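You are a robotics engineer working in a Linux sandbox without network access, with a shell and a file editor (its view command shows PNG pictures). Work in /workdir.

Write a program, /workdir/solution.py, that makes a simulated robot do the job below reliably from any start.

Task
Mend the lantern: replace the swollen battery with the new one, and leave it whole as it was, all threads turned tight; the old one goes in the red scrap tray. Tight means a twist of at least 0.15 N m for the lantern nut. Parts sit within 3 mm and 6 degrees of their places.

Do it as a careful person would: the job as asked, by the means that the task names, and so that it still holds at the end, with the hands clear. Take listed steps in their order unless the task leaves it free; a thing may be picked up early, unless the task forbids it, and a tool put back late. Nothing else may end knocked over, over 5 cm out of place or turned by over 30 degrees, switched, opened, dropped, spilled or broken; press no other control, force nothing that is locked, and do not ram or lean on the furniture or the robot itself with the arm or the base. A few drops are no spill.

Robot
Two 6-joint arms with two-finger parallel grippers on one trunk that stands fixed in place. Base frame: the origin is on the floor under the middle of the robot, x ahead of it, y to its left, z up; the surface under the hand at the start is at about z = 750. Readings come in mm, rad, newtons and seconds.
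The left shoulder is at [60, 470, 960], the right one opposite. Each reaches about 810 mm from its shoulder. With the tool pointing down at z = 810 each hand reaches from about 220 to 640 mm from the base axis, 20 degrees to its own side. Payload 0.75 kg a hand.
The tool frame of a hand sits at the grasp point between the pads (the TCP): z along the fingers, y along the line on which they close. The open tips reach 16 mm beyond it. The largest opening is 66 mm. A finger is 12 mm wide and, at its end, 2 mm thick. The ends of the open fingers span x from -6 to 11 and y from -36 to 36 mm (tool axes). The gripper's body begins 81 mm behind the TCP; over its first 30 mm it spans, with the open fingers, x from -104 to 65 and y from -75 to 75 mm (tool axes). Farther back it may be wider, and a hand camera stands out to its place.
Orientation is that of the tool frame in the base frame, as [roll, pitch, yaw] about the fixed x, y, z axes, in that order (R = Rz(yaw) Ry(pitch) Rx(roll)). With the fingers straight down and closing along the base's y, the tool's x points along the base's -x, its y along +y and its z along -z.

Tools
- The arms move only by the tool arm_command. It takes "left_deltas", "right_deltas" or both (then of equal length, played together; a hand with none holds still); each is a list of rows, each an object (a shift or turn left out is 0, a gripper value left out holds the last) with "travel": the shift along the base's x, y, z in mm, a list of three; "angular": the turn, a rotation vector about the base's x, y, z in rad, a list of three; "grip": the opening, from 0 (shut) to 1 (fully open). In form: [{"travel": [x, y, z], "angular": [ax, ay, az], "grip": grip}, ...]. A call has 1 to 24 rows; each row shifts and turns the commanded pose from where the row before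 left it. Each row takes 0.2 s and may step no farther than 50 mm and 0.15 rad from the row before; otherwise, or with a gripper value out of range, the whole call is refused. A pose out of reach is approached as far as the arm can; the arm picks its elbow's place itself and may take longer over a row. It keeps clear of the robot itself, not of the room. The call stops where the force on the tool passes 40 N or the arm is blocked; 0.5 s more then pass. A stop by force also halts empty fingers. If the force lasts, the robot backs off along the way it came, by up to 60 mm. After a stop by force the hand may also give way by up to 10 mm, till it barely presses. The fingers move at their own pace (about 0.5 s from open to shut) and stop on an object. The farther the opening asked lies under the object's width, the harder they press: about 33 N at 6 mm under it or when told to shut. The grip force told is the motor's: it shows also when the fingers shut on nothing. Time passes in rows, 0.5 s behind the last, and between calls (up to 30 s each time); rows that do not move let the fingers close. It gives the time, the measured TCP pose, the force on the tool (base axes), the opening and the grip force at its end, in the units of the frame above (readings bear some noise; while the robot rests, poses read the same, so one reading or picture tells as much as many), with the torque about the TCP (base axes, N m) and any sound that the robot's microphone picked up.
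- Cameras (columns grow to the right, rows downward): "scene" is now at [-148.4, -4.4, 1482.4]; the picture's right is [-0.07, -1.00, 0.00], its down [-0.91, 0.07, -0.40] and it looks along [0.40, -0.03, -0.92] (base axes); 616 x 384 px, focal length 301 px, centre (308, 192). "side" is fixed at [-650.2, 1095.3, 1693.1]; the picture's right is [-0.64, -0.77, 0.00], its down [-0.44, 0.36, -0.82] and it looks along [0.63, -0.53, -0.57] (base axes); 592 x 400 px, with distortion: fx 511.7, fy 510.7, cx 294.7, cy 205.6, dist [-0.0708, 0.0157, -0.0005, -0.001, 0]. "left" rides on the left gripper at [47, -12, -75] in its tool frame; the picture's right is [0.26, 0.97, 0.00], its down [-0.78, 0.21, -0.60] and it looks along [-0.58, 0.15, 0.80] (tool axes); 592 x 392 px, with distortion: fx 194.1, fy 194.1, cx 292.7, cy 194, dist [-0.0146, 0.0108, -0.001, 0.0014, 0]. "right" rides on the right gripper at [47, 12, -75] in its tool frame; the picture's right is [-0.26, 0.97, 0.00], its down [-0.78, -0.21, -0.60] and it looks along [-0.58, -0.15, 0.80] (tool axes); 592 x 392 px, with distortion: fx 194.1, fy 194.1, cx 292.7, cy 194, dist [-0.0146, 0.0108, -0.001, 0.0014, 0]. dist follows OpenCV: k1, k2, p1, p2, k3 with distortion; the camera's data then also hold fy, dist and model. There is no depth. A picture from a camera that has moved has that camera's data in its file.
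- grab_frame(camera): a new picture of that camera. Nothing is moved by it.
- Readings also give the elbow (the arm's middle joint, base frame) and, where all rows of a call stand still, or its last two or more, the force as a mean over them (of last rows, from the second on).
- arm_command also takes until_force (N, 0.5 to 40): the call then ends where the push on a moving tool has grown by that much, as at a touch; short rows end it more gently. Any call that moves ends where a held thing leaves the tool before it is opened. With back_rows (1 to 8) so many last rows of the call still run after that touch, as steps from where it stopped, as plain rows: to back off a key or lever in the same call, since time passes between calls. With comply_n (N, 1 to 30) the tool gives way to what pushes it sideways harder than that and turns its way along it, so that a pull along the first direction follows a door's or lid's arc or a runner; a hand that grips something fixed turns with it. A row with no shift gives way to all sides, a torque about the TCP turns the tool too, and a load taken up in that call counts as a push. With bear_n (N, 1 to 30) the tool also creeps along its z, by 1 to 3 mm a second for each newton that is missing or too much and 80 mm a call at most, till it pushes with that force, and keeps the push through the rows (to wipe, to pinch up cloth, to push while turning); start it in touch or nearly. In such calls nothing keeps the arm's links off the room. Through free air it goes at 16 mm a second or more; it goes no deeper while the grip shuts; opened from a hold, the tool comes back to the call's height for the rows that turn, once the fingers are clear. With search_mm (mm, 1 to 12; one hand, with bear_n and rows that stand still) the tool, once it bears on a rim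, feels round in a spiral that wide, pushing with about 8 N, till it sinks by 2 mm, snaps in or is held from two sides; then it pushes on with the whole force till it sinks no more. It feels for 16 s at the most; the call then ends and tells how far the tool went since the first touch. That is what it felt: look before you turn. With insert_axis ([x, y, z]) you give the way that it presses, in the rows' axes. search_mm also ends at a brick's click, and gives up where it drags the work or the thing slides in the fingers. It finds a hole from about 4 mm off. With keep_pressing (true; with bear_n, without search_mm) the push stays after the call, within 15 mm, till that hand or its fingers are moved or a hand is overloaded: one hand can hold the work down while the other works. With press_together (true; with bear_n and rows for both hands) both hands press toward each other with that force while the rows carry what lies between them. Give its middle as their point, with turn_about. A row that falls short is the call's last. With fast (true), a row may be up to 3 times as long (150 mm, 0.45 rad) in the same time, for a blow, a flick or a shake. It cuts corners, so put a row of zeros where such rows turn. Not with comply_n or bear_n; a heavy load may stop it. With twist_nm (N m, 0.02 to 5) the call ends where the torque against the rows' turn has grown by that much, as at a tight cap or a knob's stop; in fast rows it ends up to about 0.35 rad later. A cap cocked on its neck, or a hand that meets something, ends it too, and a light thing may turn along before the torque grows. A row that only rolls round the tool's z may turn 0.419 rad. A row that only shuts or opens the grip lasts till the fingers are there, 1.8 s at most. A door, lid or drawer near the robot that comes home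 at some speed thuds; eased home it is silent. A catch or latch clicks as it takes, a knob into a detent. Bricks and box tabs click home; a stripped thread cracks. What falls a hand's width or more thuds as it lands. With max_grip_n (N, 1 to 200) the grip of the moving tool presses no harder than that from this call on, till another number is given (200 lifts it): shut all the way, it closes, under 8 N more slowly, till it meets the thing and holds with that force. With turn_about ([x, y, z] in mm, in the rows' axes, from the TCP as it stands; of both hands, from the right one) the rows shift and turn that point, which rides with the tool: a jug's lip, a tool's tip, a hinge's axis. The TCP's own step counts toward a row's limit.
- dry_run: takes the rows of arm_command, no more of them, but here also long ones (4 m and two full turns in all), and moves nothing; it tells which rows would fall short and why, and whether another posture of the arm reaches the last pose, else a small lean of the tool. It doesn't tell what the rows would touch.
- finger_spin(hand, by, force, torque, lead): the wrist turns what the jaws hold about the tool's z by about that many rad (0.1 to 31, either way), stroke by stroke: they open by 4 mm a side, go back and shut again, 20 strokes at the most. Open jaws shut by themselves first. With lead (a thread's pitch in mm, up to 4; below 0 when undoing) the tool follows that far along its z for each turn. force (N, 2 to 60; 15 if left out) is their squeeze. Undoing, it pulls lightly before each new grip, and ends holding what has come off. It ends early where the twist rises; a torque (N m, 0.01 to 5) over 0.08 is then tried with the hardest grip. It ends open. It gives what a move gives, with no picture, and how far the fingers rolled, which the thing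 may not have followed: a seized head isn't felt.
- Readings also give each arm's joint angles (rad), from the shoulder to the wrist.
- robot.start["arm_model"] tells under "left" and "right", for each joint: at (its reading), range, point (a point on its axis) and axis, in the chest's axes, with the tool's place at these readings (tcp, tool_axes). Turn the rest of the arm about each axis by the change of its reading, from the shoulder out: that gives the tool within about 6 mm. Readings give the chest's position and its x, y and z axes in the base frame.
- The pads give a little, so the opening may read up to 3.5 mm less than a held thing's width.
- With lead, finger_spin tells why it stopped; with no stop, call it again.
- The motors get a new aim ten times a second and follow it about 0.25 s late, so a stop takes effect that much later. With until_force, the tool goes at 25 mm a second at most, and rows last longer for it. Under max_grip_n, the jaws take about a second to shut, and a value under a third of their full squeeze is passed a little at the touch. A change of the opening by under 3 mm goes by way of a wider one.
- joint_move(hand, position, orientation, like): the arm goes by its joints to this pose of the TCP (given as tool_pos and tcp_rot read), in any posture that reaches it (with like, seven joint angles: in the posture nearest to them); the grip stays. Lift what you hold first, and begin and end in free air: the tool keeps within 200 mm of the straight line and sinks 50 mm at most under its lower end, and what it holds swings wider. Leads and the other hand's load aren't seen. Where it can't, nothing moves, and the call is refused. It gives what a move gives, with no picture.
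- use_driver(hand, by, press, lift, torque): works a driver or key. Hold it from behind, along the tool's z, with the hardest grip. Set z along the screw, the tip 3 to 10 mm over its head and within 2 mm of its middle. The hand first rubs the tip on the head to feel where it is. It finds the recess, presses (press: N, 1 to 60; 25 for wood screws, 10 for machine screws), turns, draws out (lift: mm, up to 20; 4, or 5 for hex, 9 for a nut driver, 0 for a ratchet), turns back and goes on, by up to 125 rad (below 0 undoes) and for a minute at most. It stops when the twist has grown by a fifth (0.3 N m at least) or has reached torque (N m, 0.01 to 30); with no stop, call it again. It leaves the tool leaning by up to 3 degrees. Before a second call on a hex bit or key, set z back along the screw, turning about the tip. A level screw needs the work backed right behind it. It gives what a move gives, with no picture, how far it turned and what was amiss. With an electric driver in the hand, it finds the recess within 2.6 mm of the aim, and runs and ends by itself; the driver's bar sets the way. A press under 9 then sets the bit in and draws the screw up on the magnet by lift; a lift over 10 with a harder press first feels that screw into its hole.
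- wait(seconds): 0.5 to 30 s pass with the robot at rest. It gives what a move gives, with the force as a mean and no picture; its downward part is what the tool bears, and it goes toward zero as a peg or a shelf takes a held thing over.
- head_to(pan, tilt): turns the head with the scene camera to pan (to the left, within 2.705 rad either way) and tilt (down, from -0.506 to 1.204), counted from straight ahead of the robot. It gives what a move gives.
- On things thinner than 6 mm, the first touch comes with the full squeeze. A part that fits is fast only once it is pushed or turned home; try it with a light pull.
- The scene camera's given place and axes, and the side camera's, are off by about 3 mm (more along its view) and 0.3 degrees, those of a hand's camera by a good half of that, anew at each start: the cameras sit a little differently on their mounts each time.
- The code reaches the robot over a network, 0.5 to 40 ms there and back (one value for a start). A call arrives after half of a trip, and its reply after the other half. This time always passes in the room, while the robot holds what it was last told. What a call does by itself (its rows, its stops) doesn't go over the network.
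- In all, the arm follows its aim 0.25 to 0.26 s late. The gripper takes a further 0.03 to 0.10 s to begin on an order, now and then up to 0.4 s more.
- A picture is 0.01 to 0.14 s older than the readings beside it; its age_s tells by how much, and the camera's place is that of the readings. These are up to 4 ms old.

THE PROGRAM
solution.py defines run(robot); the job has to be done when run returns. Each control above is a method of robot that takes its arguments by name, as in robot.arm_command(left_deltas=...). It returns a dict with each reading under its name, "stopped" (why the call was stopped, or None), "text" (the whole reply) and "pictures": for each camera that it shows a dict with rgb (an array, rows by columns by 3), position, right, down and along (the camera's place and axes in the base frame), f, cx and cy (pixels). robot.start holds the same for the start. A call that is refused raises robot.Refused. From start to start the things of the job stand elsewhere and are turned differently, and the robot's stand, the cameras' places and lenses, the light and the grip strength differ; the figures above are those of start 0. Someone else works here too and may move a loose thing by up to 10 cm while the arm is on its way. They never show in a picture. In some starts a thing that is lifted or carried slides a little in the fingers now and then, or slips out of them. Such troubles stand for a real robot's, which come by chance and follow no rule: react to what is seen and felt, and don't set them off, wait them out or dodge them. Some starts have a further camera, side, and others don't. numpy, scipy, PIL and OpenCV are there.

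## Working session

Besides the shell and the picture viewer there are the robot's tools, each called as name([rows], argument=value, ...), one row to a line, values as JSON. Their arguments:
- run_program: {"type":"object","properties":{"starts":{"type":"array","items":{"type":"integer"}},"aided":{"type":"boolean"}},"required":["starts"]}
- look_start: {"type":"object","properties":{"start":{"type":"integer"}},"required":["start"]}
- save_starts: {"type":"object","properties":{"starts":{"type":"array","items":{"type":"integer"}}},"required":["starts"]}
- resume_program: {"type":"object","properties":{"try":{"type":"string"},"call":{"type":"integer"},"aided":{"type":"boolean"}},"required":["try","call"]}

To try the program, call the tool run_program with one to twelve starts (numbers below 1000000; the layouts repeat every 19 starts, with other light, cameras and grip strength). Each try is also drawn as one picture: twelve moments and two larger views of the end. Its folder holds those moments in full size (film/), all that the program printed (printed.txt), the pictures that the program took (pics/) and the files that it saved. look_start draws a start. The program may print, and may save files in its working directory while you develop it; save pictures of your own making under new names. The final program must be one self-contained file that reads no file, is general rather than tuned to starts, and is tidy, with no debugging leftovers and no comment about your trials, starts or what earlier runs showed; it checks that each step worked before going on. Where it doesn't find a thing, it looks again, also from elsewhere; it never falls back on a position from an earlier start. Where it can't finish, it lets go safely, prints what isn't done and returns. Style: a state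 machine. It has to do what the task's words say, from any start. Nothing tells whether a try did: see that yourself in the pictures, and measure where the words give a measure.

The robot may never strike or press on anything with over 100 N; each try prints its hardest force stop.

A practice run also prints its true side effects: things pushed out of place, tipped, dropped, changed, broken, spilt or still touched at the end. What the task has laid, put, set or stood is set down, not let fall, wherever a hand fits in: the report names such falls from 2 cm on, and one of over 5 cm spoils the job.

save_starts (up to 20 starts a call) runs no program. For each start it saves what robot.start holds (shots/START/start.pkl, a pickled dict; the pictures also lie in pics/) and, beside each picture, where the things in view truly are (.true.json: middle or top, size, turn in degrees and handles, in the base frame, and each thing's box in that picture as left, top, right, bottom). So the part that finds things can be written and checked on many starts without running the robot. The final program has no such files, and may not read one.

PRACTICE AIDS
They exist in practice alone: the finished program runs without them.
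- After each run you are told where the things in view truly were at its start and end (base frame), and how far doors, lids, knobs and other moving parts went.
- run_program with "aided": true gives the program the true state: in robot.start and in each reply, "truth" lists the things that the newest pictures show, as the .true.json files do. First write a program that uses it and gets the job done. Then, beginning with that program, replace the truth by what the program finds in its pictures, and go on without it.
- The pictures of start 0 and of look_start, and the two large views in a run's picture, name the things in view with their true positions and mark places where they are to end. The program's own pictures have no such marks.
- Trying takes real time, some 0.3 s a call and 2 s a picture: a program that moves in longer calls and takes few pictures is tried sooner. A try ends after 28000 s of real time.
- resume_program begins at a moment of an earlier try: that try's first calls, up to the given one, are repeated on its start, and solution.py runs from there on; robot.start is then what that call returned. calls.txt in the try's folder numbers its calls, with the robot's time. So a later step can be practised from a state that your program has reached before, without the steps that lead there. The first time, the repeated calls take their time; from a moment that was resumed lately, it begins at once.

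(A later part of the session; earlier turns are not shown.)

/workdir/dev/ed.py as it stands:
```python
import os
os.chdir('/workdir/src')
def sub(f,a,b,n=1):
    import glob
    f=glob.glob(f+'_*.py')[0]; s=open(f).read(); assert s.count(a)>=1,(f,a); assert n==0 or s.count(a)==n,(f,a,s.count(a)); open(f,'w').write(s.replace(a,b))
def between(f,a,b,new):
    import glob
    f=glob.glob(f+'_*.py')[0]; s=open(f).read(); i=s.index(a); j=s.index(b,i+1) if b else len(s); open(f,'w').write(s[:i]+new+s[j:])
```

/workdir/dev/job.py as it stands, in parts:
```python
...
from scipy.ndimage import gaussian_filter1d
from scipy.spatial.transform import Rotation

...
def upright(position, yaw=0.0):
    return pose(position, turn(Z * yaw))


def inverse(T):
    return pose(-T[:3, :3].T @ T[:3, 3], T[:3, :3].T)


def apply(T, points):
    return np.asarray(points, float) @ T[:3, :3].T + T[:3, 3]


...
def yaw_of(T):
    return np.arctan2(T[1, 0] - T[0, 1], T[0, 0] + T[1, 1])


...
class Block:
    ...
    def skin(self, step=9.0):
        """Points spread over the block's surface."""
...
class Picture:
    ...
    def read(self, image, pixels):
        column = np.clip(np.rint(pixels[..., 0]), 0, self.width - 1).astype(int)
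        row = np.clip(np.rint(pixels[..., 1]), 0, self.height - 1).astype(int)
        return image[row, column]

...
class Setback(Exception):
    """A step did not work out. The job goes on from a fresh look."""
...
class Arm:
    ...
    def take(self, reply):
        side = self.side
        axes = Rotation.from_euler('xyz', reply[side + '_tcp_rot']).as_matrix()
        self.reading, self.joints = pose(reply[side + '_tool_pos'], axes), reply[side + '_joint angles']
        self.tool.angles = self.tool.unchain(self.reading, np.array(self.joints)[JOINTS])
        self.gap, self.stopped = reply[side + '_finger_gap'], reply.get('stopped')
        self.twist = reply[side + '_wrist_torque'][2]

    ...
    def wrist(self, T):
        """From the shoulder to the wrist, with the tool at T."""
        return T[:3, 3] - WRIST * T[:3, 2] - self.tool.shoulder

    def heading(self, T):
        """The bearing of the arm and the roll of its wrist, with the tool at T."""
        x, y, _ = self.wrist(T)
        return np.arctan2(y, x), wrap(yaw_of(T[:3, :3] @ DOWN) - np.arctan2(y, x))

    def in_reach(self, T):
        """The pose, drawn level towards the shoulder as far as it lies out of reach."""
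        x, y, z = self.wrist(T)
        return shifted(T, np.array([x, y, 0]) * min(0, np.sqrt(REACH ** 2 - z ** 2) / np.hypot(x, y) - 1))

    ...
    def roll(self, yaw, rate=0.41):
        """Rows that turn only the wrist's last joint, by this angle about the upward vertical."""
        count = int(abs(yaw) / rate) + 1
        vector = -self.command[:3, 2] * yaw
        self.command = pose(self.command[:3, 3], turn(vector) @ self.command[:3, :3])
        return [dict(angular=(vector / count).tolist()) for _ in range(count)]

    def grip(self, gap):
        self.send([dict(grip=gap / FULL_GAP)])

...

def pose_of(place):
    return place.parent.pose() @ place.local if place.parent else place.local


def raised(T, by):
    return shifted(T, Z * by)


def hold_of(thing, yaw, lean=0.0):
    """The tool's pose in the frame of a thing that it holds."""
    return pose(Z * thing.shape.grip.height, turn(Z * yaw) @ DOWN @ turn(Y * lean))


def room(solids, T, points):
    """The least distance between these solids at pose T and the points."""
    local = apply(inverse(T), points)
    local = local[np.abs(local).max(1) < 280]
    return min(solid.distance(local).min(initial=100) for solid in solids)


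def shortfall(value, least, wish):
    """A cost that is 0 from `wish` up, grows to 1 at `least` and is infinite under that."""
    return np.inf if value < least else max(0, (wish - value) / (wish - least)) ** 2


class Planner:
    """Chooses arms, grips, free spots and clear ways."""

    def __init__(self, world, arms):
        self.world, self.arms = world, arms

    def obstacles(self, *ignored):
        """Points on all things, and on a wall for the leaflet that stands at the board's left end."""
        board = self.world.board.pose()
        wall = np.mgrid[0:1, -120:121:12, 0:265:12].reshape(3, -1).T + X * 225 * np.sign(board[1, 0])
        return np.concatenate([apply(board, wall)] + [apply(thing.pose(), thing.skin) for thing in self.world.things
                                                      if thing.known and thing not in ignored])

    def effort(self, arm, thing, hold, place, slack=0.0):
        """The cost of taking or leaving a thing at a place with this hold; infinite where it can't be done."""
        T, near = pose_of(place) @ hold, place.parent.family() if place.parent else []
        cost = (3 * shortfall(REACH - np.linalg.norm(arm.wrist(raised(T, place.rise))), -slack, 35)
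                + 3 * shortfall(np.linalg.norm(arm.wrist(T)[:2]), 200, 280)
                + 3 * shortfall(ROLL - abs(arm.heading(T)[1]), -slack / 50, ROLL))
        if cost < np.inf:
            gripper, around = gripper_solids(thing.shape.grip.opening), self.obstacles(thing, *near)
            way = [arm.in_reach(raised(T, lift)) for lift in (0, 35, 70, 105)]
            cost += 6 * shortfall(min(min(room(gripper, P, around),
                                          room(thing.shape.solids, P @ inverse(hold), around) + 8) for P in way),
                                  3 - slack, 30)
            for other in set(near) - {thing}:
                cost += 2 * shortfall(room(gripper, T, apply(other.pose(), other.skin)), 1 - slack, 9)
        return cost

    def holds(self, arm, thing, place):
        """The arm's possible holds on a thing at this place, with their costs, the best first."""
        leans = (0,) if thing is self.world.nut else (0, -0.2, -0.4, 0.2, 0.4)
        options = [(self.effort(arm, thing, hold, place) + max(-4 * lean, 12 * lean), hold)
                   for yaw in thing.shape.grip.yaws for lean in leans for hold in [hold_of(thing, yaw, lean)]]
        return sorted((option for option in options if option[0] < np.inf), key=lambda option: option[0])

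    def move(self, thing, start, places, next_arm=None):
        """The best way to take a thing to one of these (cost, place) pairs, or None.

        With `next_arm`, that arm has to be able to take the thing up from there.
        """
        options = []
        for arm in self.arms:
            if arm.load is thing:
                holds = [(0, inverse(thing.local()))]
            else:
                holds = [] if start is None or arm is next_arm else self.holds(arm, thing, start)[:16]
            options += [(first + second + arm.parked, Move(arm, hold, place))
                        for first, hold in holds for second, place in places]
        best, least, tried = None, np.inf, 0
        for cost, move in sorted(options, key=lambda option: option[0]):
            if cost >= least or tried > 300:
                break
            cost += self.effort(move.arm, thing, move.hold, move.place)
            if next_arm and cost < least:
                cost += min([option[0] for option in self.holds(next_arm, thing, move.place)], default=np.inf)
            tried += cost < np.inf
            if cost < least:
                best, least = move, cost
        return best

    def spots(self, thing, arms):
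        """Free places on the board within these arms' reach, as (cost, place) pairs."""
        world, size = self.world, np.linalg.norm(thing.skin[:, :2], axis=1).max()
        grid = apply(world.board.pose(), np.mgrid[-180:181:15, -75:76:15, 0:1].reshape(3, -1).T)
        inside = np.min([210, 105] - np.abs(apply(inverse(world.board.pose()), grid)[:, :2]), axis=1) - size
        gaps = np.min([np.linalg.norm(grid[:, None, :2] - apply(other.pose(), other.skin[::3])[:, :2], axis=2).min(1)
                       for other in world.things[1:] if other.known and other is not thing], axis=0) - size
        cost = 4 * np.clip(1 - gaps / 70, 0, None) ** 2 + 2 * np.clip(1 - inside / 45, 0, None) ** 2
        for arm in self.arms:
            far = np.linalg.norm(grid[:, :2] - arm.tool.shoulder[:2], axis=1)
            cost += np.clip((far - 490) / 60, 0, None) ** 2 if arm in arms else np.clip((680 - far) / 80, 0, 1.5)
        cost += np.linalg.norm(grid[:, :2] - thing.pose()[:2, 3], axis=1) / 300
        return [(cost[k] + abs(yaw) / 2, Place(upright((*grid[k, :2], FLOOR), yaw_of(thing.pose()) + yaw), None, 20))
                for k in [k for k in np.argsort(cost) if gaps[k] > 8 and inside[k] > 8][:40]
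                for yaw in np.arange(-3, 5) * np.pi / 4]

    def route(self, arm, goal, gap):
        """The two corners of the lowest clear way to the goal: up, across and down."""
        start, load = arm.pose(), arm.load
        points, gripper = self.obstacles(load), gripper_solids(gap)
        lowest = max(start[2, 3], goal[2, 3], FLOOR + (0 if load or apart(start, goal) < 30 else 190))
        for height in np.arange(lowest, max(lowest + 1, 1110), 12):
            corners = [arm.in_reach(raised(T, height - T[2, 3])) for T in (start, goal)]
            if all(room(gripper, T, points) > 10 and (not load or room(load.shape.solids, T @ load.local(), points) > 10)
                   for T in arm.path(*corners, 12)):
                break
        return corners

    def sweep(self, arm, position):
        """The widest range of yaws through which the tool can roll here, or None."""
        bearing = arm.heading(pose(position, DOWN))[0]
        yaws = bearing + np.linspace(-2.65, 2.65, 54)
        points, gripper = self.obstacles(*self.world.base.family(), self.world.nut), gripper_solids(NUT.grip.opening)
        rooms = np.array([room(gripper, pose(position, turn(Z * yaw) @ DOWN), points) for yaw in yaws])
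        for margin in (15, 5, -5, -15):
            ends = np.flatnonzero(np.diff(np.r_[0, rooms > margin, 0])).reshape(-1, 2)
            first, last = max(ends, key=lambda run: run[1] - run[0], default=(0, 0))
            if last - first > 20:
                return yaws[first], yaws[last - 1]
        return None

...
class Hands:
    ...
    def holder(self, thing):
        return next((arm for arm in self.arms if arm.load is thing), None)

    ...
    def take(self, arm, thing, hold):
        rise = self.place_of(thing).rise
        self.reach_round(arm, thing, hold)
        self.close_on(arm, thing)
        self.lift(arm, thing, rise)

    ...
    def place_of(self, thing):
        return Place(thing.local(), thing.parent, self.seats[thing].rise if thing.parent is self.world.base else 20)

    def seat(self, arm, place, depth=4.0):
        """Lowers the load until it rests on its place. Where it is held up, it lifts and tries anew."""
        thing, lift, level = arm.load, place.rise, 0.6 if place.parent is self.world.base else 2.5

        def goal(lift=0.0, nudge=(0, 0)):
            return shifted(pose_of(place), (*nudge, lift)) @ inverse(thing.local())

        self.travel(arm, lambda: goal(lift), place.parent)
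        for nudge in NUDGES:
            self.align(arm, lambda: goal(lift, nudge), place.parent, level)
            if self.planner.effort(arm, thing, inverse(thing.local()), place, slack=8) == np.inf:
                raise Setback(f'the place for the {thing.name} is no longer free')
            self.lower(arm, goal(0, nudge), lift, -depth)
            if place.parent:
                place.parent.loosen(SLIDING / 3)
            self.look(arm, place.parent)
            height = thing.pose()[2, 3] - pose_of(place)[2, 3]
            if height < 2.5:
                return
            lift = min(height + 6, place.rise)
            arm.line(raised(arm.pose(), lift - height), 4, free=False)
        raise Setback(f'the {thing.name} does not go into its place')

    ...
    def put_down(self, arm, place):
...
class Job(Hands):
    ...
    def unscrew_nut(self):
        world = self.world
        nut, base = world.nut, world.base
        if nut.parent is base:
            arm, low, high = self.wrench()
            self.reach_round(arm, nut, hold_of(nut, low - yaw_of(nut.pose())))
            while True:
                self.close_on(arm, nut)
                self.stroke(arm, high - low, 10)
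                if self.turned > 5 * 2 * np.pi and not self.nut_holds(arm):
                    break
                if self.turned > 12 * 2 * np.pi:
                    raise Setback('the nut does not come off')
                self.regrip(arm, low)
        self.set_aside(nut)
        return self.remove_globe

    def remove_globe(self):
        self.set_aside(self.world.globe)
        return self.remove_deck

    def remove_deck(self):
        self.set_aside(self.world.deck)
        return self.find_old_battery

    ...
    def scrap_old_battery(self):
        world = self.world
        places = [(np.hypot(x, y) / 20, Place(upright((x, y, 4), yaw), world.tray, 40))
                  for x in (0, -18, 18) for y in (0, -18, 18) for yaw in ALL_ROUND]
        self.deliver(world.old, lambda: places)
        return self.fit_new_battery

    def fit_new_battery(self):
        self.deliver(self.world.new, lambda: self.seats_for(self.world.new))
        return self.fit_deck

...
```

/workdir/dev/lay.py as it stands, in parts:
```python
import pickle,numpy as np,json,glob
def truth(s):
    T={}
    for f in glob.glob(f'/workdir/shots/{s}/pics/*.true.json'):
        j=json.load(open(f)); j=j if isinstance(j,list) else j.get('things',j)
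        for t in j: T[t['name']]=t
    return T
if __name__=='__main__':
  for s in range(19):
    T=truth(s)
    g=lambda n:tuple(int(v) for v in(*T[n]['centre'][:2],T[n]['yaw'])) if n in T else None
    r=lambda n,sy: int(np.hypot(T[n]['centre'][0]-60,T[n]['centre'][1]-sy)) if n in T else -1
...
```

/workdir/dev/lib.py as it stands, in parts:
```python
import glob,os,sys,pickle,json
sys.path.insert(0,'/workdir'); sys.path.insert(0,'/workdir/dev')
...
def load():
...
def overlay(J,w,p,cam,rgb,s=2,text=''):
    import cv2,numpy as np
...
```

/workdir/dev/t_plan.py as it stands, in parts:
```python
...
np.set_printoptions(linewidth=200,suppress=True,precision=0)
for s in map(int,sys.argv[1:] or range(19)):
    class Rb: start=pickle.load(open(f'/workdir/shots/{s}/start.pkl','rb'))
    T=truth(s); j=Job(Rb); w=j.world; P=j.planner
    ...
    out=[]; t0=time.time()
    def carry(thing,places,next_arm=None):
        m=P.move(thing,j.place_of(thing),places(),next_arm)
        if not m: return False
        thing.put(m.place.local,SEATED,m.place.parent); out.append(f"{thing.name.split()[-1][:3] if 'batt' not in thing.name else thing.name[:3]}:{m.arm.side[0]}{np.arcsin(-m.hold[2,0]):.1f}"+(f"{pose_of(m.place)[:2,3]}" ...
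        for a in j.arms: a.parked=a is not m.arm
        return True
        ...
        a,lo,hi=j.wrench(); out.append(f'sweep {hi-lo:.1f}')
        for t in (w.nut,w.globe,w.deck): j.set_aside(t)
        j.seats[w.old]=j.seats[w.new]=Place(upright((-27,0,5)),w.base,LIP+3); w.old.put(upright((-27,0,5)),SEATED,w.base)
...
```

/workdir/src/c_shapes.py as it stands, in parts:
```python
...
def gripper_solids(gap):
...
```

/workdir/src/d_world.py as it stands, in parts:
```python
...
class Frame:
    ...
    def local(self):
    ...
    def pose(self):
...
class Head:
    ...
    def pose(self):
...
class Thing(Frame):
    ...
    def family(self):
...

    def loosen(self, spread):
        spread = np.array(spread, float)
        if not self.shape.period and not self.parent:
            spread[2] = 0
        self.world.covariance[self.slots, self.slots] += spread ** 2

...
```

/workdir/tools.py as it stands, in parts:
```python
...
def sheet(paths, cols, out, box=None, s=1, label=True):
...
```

```bash
cd /workdir/dev; python - <<'E'
from ed import *
between('f',"class Planner:","    def route(",'''class Planner:
    """Chooses arms, grips, free spots and clear ways."""

    def __init__(self, world, arms):
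        self.world, self.arms = world, arms

    def obstacles(self, *ignored):
        """Points on all things, and on a wall for the leaflet that stands at the board's left end."""
        board = self.world.board.pose()
        wall = np.mgrid[0:1, -120:121:15, 0:271:15].reshape(3, -1).T + X * 225 * np.sign(board[1, 0])
        return np.concatenate([apply(board, wall)] + [thing.points() for thing in self.world.things
                                                      if thing.known and thing not in ignored])

    def judge(self, thing, parent, slack=0.0):
        """A function for the cost of taking or leaving the thing at a place on this parent; infinite if it can't be."""
        near = [other for other in parent.family() if other is not thing] if parent else []
        around, beneath = self.obstacles(thing, *near), [other.points() for other in near]
        gripper = gripper_solids(thing.shape.grip.opening)

        def effort(arm, hold, place):
            T = pose_of(place) @ hold
            cost = (3 * shortfall(REACH - np.linalg.norm(arm.wrist(raised(T, place.rise))), -slack, 30)
                    + 3 * shortfall(np.linalg.norm(arm.wrist(T)[:2]), 200, 280)
                    + 3 * shortfall(ROLL - abs(arm.heading(T)[1]), -slack / 50, ROLL))
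            if cost < np.inf and beneath:
                cost += 3 * shortfall(room(gripper, T, np.concatenate(beneath)), 1 - slack, 9)
            for lift in (0, 40, 80):
                if cost < np.inf:
                    P = arm.in_reach(raised(T, lift))
                    cost += 4 * shortfall(min(room(gripper, P, around),
                                              room(thing.shape.solids, P @ inverse(hold), around) + 3), 4 - slack, 25)
            return cost
        return effort

    def holds(self, thing, places):
        """The ways to hold a thing at one of these places, as (cost, arm, hold), each arm's best first."""
        effort, options = self.judge(thing, places[0].parent), []
        for arm in self.arms:
            found = [(min(effort(arm, hold, place) for place in places) + max(-3 * lean, 10 * lean), arm, hold)
                     for lean in ((0,) if thing is self.world.nut else (0, -0.2, -0.4, 0.2, 0.4))
                     for yaw in thing.shape.grip.yaws for hold in [hold_of(thing, yaw, lean)]]
            options += sorted((option for option in found if option[0] < np.inf), key=first)[:16]
        return options

    def move(self, thing, holds, places, onward=None):
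        """The best way to take a thing by one of these holds to one of these (cost, place) pairs, or None.

        With `onward`, it has to be possible to take it up from there by one of those holds.
        """
        effort = self.judge(thing, places[0][1].parent)
        options = [(taking + leaving + arm.parked, Move(arm, hold, place))
                   for taking, arm, hold in holds for leaving, place in places]
        best, least, tried, ahead = None, np.inf, 0, {}
        for cost, move in sorted(options, key=first):
            if cost >= least or tried > 400:
                break
            if onward is not None and id(move.place) not in ahead:
                ahead[id(move.place)] = min([later + effort(arm, hold, move.place) for later, arm, hold in onward],
                                            default=np.inf)
            cost += ahead.get(id(move.place), 0)
            if cost < least:
                cost += effort(*move)
                tried += cost < np.inf
            if cost < least:
                best, least = move, cost
        return best

    def spots(self, thing, later=()):
        """Free places on the board, as (cost, place) pairs, that leave room for the things set aside later."""
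        world, board = self.world, self.world.board.pose()
        taken = [apply(inverse(board), other.points())[:, :2] for other in world.things[1:]
                 if other.known and other is not thing and not other.parent]
        grid = np.mgrid[-190:191:10, -90:91:10].reshape(2, -1).T
        places = apply(board, np.column_stack([grid, 0 * grid[:, 0]]))
        far = np.array([np.linalg.norm(places[:, :2] - arm.tool.shoulder[:2], axis=1) for arm in self.arms])
        for item in (*later, thing):
            is_battery, tree, options = item in (world.old, world.new), cKDTree(np.concatenate(taken)), []
            foot = item.skin[ConvexHull(item.skin[:, :2]).vertices]
            foot = np.concatenate([foot + share * (np.roll(foot, 1, 0) - foot) for share in (0, 0.33, 0.67)])
            reach = np.clip(((far.max(0) if is_battery else far[0]) - 510) / 50, 0, None) ** 2
            for yaw in np.arange(8) * np.pi / 4 if item.shape.period else [0]:
                outline = grid[:, None] + apply(upright((0, 0, 0), yaw), foot)[:, :2]
                gap = np.minimum(tree.query(outline)[0].min(1), tree.query(grid)[0] - 10)
                rim = ([210, 105] - np.abs(outline)).min((1, 2))
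                cost = (8 * np.clip(1 - gap / (70 if item is world.nut else 40), 0, None) ** 2 + reach
                        + 3 * np.clip(1 - rim / 25, 0, None) ** 2 + np.minimum(gap, 100) / 100)
                options += [(cost[k], k, yaw, outline[k]) for k in np.flatnonzero((gap > 7) & (rim > 9))]
            options.sort(key=first)
            taken += [option[3] for option in options[:1]]
        return [(cost, Place(upright(places[k], yaw_of(board) + yaw + extra), None, 20))
                for cost, k, yaw, _ in options[:50 if not thing.shape.period else 500]
                for extra in ([0] if thing.shape.period else np.arange(8) * np.pi / 4)]

''')
sub('f',"def pose_of(place):","def first(option):\n    return option[0]\n\n\ndef pose_of(place):")
sub('f',"local = local[np.abs(local).max(1) < 280]","local = local[np.abs(local[:, :2]).max(1) < 135]")
sub('a',"from scipy.spatial.transform","from scipy.spatial import ConvexHull, cKDTree\nfrom scipy.spatial.transform")
sub('d',"    def loosen(self, spread):","    def points(self):\n        return apply(self.pose(), self.skin)\n\n    def loosen(self, spread):")
sub('g',"self.planner.effort(arm, thing, inverse(thing.local()), place, slack=8) == np.inf","self.planner.judge(thing, place.parent, slack=6)(arm, inverse(thing.local()), place) == np.inf")
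between('g',"    def carry(",None,'''    def carry(self, thing, places, onward=None):
        """Takes a thing to one of the places that `places()` offers. Tells whether any could be reached."""
        arm = self.holder(thing)
        if not arm:
            move = places() and self.planner.move(thing, self.planner.holds(thing, [self.place_of(thing)]), places(), onward)
            if not move:
                return False
            arm = move.arm
            self.take(arm, thing, move.hold)
        move = places() and self.planner.move(thing, [(0, arm, inverse(thing.local()))], places(), onward)
        if move:
            self.put_down(arm, move.place)
        return bool(move)

    def set_aside(self, thing, *later, onward=None):
        """Stands a thing on a free spot of the board, leaving room for the later ones if it can."""
        if not any(self.carry(thing, lambda: self.planner.spots(thing, spared), onward) for spared in (later, ())):
            raise Setback(f'no arm can bring the {thing.name} to a free spot')

    def deliver(self, thing, places):
        """Takes a thing to one of these places, by way of a spot on the board where one grip can't do it."""
        for _ in range(3):
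            if self.carry(thing, lambda: places):
                return
            self.set_aside(thing, onward=self.planner.holds(thing, [place for _, place in places[:16]]))
        raise Setback(f'no arm can bring the {thing.name} to its place')
''')
sub('h',"self.set_aside(nut)","self.set_aside(nut, world.old, world.deck, world.globe)")
sub('h',"self.set_aside(self.world.globe)","self.set_aside(self.world.globe, self.world.old, self.world.deck)")
sub('h',"self.set_aside(self.world.deck)","self.set_aside(self.world.deck, self.world.old)")
sub('h',"lambda: places)","places)")
sub('h',"lambda: self.seats_for","self.seats_for",3)
E
python - <<'E'
s=open('t_plan.py').read()
s=s.replace("m=P.move(thing,j.place_of(thing),places(),next_arm)","m=places() and P.move(thing,P.holds(thing,[j.place_of(thing)]),places(),next_arm)")
s=s.replace("for t in (w.nut,w.globe,w.deck): j.set_aside(t)","j.set_aside(w.nut,w.old,w.deck,w.globe); j.remove_globe(); j.remove_deck()")
s=s.replace("        for a in j.arms:","        if not m.place.parent: draw(thing)\n        for a in j.arms:")
s=s.replace("    out=[];","""    im=np.full((300,460,3),255,np.uint8); ims.append(im)
    def draw(t,c=(255,0,0)):
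        pts=t.points() if t is not w.board else apply(t.pose(),[[210,105,0],[210,-105,0],[-210,-105,0],[-210,105,0]])
        q=apply(inverse(pose(w.board.pose()[:3,3])),pts); cv2.polylines(im,[cv2.convexHull(np.c_[230-q[:,1],150-q[:,0]].astype(np.int32))],True,c,1)
    for t in (w.board,w.base,w.new): draw(t,(0,0,0))
    cv2.putText(im,str(s),(5,20),0,.6,(0,0,0))
    out=[];""").replace("for s in map","ims=[]\nfor s in map")
s+="from tools import sheet; sheet(ims,4,'/workdir/v/a.png',s=.8)\n"
open('t_plan.py','w').write(s)
E
OMP_NUM_THREADS=1 timeout 570 python t_plan.py
```

```text
0 sweep 5.3 nut:l-0.0[252. 318.] glo:l-0.0[372. 268.] dec:l-0.0[373. 148.] swo:l0.4> new:l-0.0> dec:l-0.0> glo:l-0.0> 4s
1 sweep 5.3 nut:l-0.0[265. -72.] glo:l0.2[382. -25.] dec:l-0.0[299. 190.] swo:l-0.0[261. -13.] swo:r0.2> new:l-0.0> dec:l-0.0> glo:l0.2> 8s
2 sweep 5.3 nut:l-0.0[361.  -8.] glo:l-0.0[374. 303.] dec:l-0.0[276. 258.] swo:l0.4> new:l0.2> dec:l-0.0> glo:l-0.0> 5s
3 sweep 3.5 nut:l-0.0[391.  76.] glo:l-0.0[441.  46.] dec:l0.2[401. 176.] swo:l-0.0[391.  -4.] swo:r-0.0> new:l0.2[381.  -4.] new:l-0.0> dec:l0.2> glo:l-0.0> 4s
4 sweep 5.3 nut:l-0.0[447.  41.] glo:l0.2[379. -40.] dec:l-0.0[414. 141.] swo:l-0.0[299. -42.] swo:r-0.0> new:r-0.0[299. -42.] new:l-0.0> dec:l-0.0> glo:l0.2> 9s
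5 sweep 5.3 nut:l-0.0[242. -61.] glo:l-0.0[261. 108.] dec:l-0.0[346.   3.] swo:l-0.0[245.  -1.] swo:r-0.0> new:l-0.0> dec:l-0.0> glo:l-0.0> 6s
6 sweep 5.3 nut:l-0.0[466. 182.] glo:l-0.0[366. 183.] dec:l-0.0[405. 122.] swo:l0.2[314. -77.] swo:r0.2> new:l-0.0> dec:l-0.0> glo:l-0.0> 7s
7 sweep 5.3 nut:l-0.0[422.  32.] glo:l-0.0[473. 161.] dec:l-0.0[395. 272.] swo:l-0.0[351.   3.] swo:r-0.0> new:l0.4> dec:l-0.0> glo:l-0.0> 4s
8 sweep 3.6 nut:l-0.0[266.  75.] glo:l-0.0[338.  28.] dec:l-0.0[281. 185.] FAIL no arm can bring the swollen battery to a free spot 1s
9 sweep 5.3 nut:l-0.0[497. 140.] glo:l0.2[477.  80.] dec:l-0.0[397. 141.] swo:l-0.0[357. -29.] swo:r0.2> new:r-0.0[357. -49.] new:l0.2> dec:l-0.0> glo:l0.2> 12s
10 sweep 5.3 nut:l-0.0[255. 140.] glo:l0.4[396.  84.] dec:l-0.0[354. 173.] swo:r-0.0> new:r-0.0[270. -49.] new:l-0.0> dec:l-0.0> glo:l0.4> 7s
11 sweep 5.3 nut:l-0.0[283. 245.] glo:l0.2[316.  67.] dec:l-0.0[384. 232.] swo:l-0.0[311. -13.] swo:r-0.0> new:l-0.0> dec:l-0.0> glo:l0.4> 3s
12 sweep 5.3 nut:l-0.0[433. 253.] glo:l0.2[421. 194.] dec:l0.2[415.  44.] swo:l0.2[403. -26.] swo:r-0.0> new:l-0.0> dec:l0.2> glo:l0.2> 5s
13 sweep 5.3 nut:l-0.0[405. 131.] glo:l-0.0[385.  11.] dec:l-0.0[275. 212.] swo:l-0.0[244. -28.] swo:r-0.0> new:l-0.0> dec:l-0.0> glo:l-0.0> 7s
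14 sweep 5.3 nut:l-0.0[550. 180.] glo:l0.2[449. 154.] dec:l-0.4[452. 224.] swo:l0.2[391. -33.] swo:r-0.0> new:r0.2[381. -33.] new:l0.2> dec:l-0.4> glo:l0.2> 7s
15 sweep 5.3 nut:l-0.0[449. 291.] glo:l-0.0[420. 221.] dec:l-0.0[319. 250.] swo:l-0.0[301.  29.] swo:r-0.0> new:l-0.0> dec:l-0.0> glo:l-0.0> 7s
16 sweep 5.3 nut:l-0.0[317. -56.] glo:l-0.0[387.  -6.] dec:l0.2[267. -76.] swo:l-0.0[257.   4.] swo:r0.2> new:r0.2[257.   4.] new:l-0.0> dec:l0.2> glo:l-0.0> 13s
17 sweep 5.3 nut:l-0.0[436. 168.] glo:l-0.0[416. 338.] dec:l-0.0[327. 107.] swo:l-0.0[287.  27.] swo:r-0.0> new:l-0.0> dec:l-0.0> glo:l-0.0> 9s
18 sweep 5.3 nut:l-0.0[400. 210.] glo:l-0.0[383.  59.] dec:l-0.0[299. 298.] swo:l-0.0[275.  -3.] swo:r0.2> new:l-0.0> dec:l-0.0> glo:l-0.0> 6s
```

View /workdir/v/a.png

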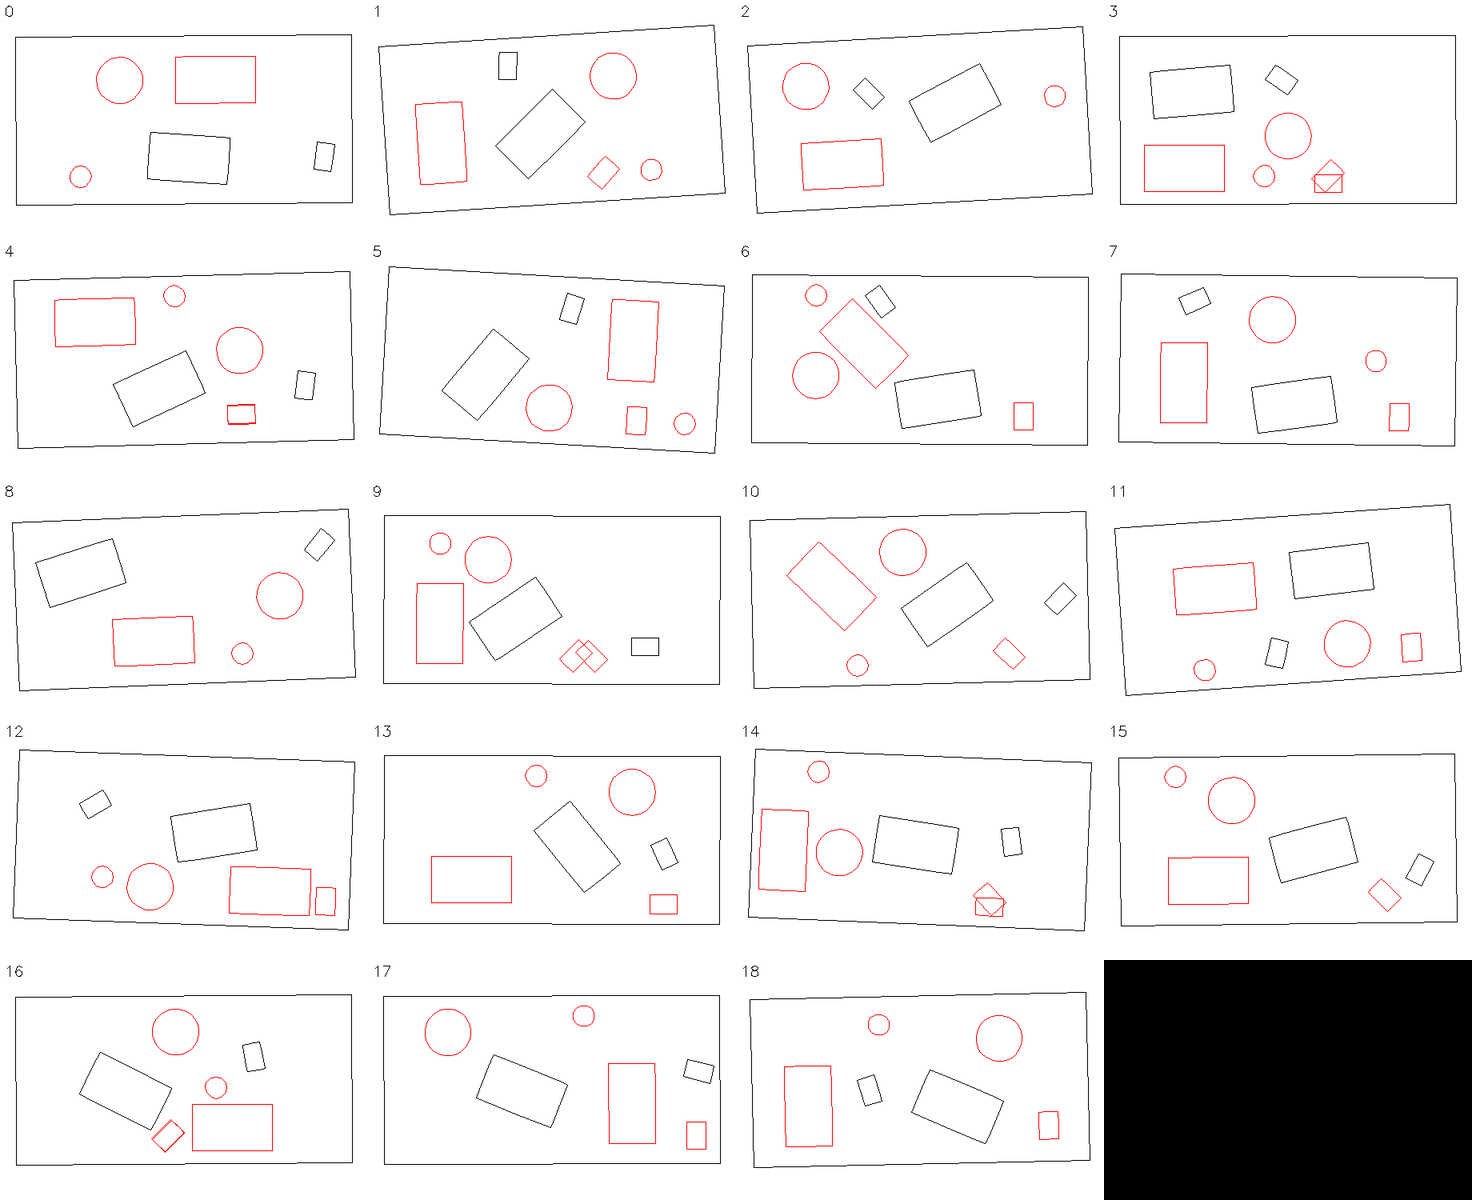

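run_program(starts=[0,15], aided=true)

```text
start 0: the program ran to its end; ended at 368 s after 291 calls; force stops 0; side effects: ln deck is still touched; picture: runs/008_start0/film.png
truly, at the start (base frame, mm): lantern base middle [274.0, 182.0, 830.0], turned -94.0 degrees; new battery middle [277.0, 13.0, 788.0], turned -97.0 degrees; lantern deck middle [275.0, 182.0, 845.0], turned -94.0 degrees; lantern globe middle [275.0, 182.0, 864.0], turned -94.0 degrees; lantern nut middle [275.0, 182.0, 906.0], turned -94.0 degrees; red scrap tray inside top [335.0, -127.0, 754.0], turned -68.0 degrees; red scrap tray middle [335.0, -127.0, 765.0], turned -68.0 degrees; blue repair board middle [319.0, 194.0, 754.0], turned -90.0 degrees; lantern leaflet middle [327.0, 680.0, 883.0], turned -88.0 degrees; tweezers middle [479.0, 72.0, 755.0], turned 76.0 degrees; tweezer leaf middle [481.0, 59.0, 754.0], turned to -0.0 degrees (shut 0.0, open 4.0); driver chip middle [483.0, 180.0, 751.0], turned -50.0 degrees; red probe lead middle [505.0, 162.0, 753.0]; black tester clip middle [546.0, 360.0, 755.0], turned -56.0 degrees; green hook clip lead middle [571.0, 500.0, 752.0]; yellow hook clip lead middle [575.0, 503.0, 752.0]
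truly, at the end (base frame, mm): lantern base middle [271.0, 189.0, 830.0], turned -97.0 degrees; new battery middle [276.0, 214.0, 793.0], turned -97.0 degrees; lantern deck middle [295.0, 128.0, 957.0], turned -97.0 degrees; lantern globe middle [369.0, 165.0, 790.0], turned -44.0 degrees; lantern nut middle [389.0, 83.0, 764.0], turned 41.0 degrees; swollen battery middle [331.0, -122.0, 786.0], turned -67.0 degrees; red scrap tray inside top [335.0, -127.0, 754.0], turned -68.0 degrees; blue repair board middle [319.0, 194.0, 754.0], turned -90.0 degrees; tweezers middle [479.0, 72.0, 755.0], turned 76.0 degrees; driver chip middle [483.0, 180.0, 751.0], turned -50.0 degrees; tweezer leaf middle [481.0, 59.0, 754.0], turned to -0.0 degrees (shut 0.0, open 4.0); red probe lead middle [505.0, 162.0, 753.0]; red test probe middle [544.0, 146.0, 755.0], turned 97.0 degrees; red scrap tray middle [335.0, -127.0, 765.0], turned -68.0 degrees; short stand iron plug middle [487.0, -480.0, 801.0], turned 90.0 degrees; spring stand iron plug middle [487.0, -540.0, 801.0], turned 90.0 degrees
truly, parts that move: tweezer leaf turns from 0 (shut) to 4 (open) degrees: -0 at the start, -0 to -0 on the way, -0 at the end; iron strip switch turns from -12 (shut) to 12 (open) degrees: -12 at the start, -12 to -12 on the way, -12 at the end; pump release button slides from 0 (shut) to 3 (open) mm: -0 at the start, -0 to -0 on the way, -0 at the end
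fit_deck: the goal has moved
fit_deck: the goal has moved
fit_deck: the goal has moved
fit_deck: the goal has moved
fit_deck: the goal has moved
fit_deck: the goal has moved
fit_deck: the goal has moved
Not done: fit_deck and what follows it.

start 15: the program crashed; ended at 133 s after 94 calls; force stops 0; side effects: ln nut is still touched; picture: runs/008_start15/film.png
truly, at the start (base frame, mm): lantern base middle [357.0, 118.0, 830.0], turned -75.0 degrees; new battery middle [333.0, -15.0, 788.0], turned -118.0 degrees; lantern deck middle [358.0, 118.0, 845.0], turned -75.0 degrees; lantern globe middle [358.0, 118.0, 864.0], turned -75.0 degrees; lantern nut middle [358.0, 118.0, 906.0], turned -75.0 degrees; red scrap tray inside top [447.0, -163.0, 754.0], turned -85.0 degrees; red scrap tray middle [447.0, -163.0, 765.0], turned -85.0 degrees; tweezers middle [529.0, 22.0, 755.0], turned 76.0 degrees; blue repair board middle [366.0, 152.0, 754.0], turned -90.0 degrees; empty bulb housing middle [600.0, -222.0, 769.0], turned 71.0 degrees; desoldering pump middle [656.0, -125.0, 763.0], turned -173.0 degrees; red probe lead middle [555.0, 112.0, 753.0]; red test probe middle [594.0, 96.0, 755.0], turned 97.0 degrees; bridge rectifier middle [662.0, 10.0, 752.0], turned -98.0 degrees
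truly, at the end (base frame, mm): lantern base middle [354.0, 123.0, 830.0], turned -76.0 degrees; new battery middle [333.0, -15.0, 788.0], turned -118.0 degrees; lantern deck middle [356.0, 124.0, 845.0], turned -76.0 degrees; lantern globe middle [356.0, 124.0, 864.0], turned -76.0 degrees; lantern nut middle [422.0, 24.0, 785.0], turned 32.0 degrees; red scrap tray inside top [447.0, -163.0, 754.0], turned -85.0 degrees; tweezers middle [529.0, 22.0, 755.0], turned 76.0 degrees; tweezer leaf middle [531.0, 9.0, 754.0], turned to -0.0 degrees (shut 0.0, open 4.0); blue repair board middle [366.0, 152.0, 754.0], turned -90.0 degrees; driver chip middle [533.0, 130.0, 751.0], turned -50.0 degrees; red probe lead middle [555.0, 112.0, 753.0]; red test probe middle [594.0, 96.0, 755.0], turned 97.0 degrees; red scrap tray middle [447.0, -163.0, 765.0], turned -85.0 degrees; amber screwdriver middle [664.0, 143.0, 757.0], turned -151.0 degrees; thread seal tape spool middle [661.0, 70.0, 763.0], turned -90.0 degrees; black probe lead middle [596.0, 219.0, 754.0]
truly, parts that move: iron strip switch turns from -12 (shut) to 12 (open) degrees: -12 at the start, -12 to -12 on the way, -12 at the end; tweezer leaf turns from 0 (shut) to 4 (open) degrees: -0 at the start, -0 to -0 on the way, -0 at the end
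nward) for spared in (later, ())):
           ~~~^^^^^^^^^^^^^^^^^^^^^^^^^^^^^^^^^^^^^^^^^^^^^^^^^^^^^^^^^^^^^^^^^^^^^^^^^^^^^^^^^^^^^^^^^^^^^^^^
  File "/workdir/dev/job.py", line 1206, in <genexpr>
    if not any(self.carry(thing, lambda: self.planner.spots(thing, spared), onward) for spared in (later, ())):
               ~~~~~~~~~~^^^^^^^^^^^^^^^^^^^^^^^^^^^^^^^^^^^^^^^^^^^^^^^^^^^^^^^^^^
  File "/workdir/dev/job.py", line 1201, in carry
    self.put_down(arm, move.place)
    ~~~~~~~~~~~~~^^^^^^^^^^^^^^^^^
  File "/workdir/dev/job.py", line 1183, in put_down
    self.seat(arm, place)
    ~~~~~~~~~^^^^^^^^^^^^
  File "/workdir/dev/job.py", line 1156, in seat
    self.align(arm, lambda: goal(lift, nudge), place.parent, level)
    ~~~~~~~~~~^^^^^^^^^^^^^^^^^^^^^^^^^^^^^^^^^^^^^^^^^^^^^^^^^^^^^
  File "/workdir/dev/job.py", line 1093, in align
    aim = self.follow(arm, goal, wanted)
  File "/workdir/dev/job.py", line 1078, in follow
    if wanted not in self.look(arm, wanted) + [None] and must_see:
                     ~~~~~~~~~^^^^^^^^^^^^^
  File "/workdir/dev/hooks.py", line 43, in g
    t0=time.process_time(); r=f(s,*a,**k); after(s,r,time.process_time()-t0,*a,**k); return r
                              ~^^^^^^^^^^
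  File "/workdir/dev/job.py", line 1028, in look
    return self.study(picture, arm.camera, wanted)
           ~~~~~~~~~~^^^^^^^^^^^^^^^^^^^^^^^^^^^^^
  File "/workdir/dev/job.py", line 1015, in study
    if world.locate(picture, camera, thing, thing in wanted):
       ~~~~~~~~~~~~^^^^^^^^^^^^^^^^^^^^^^^^^^^^^^^^^^^^^^^^^
  File "/workdir/dev/job.py", line 605, in locate
    best = attempt(0)
  File "/workdir/dev/job.py", line 598, in attempt
    share, count = self.fit(picture, camera, lambda: self.outline(picture, camera, thing.family()))
                   ~~~~~~~~^^^^^^^^^^^^^^^^^^^^^^^^^^^^^^^^^^^^^^^^^^^^^^^^^^^^^^^^^^^^^^^^^^^^^^^^
  File "/workdir/dev/job.py", line 515, in fit
    items = outline()
  File "/workdir/dev/job.py", line 598, in <lambda>
    share, count = self.fit(picture, camera, lambda: self.outline(picture, camera, thing.family()))
                                                     ~~~~~~~~~~~~^^^^^^^^^^^^^^^^^^^^^^^^^^^^^^^^^
  File "/workdir/dev/job.py", line 487, in outline
    keep = keep[::1 + int(1.0 / np.median(np.linalg.norm(np.diff(pixels, axis=0), axis=1)))]
                      ~~~^^^^^^^^^^^^^^^^^^^^^^^^^^^^^^^^^^^^^^^^^^^^^^^^^^^^^^^^^^^^^^^^^^
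OverflowError: cannot convert float infinity to integer
```

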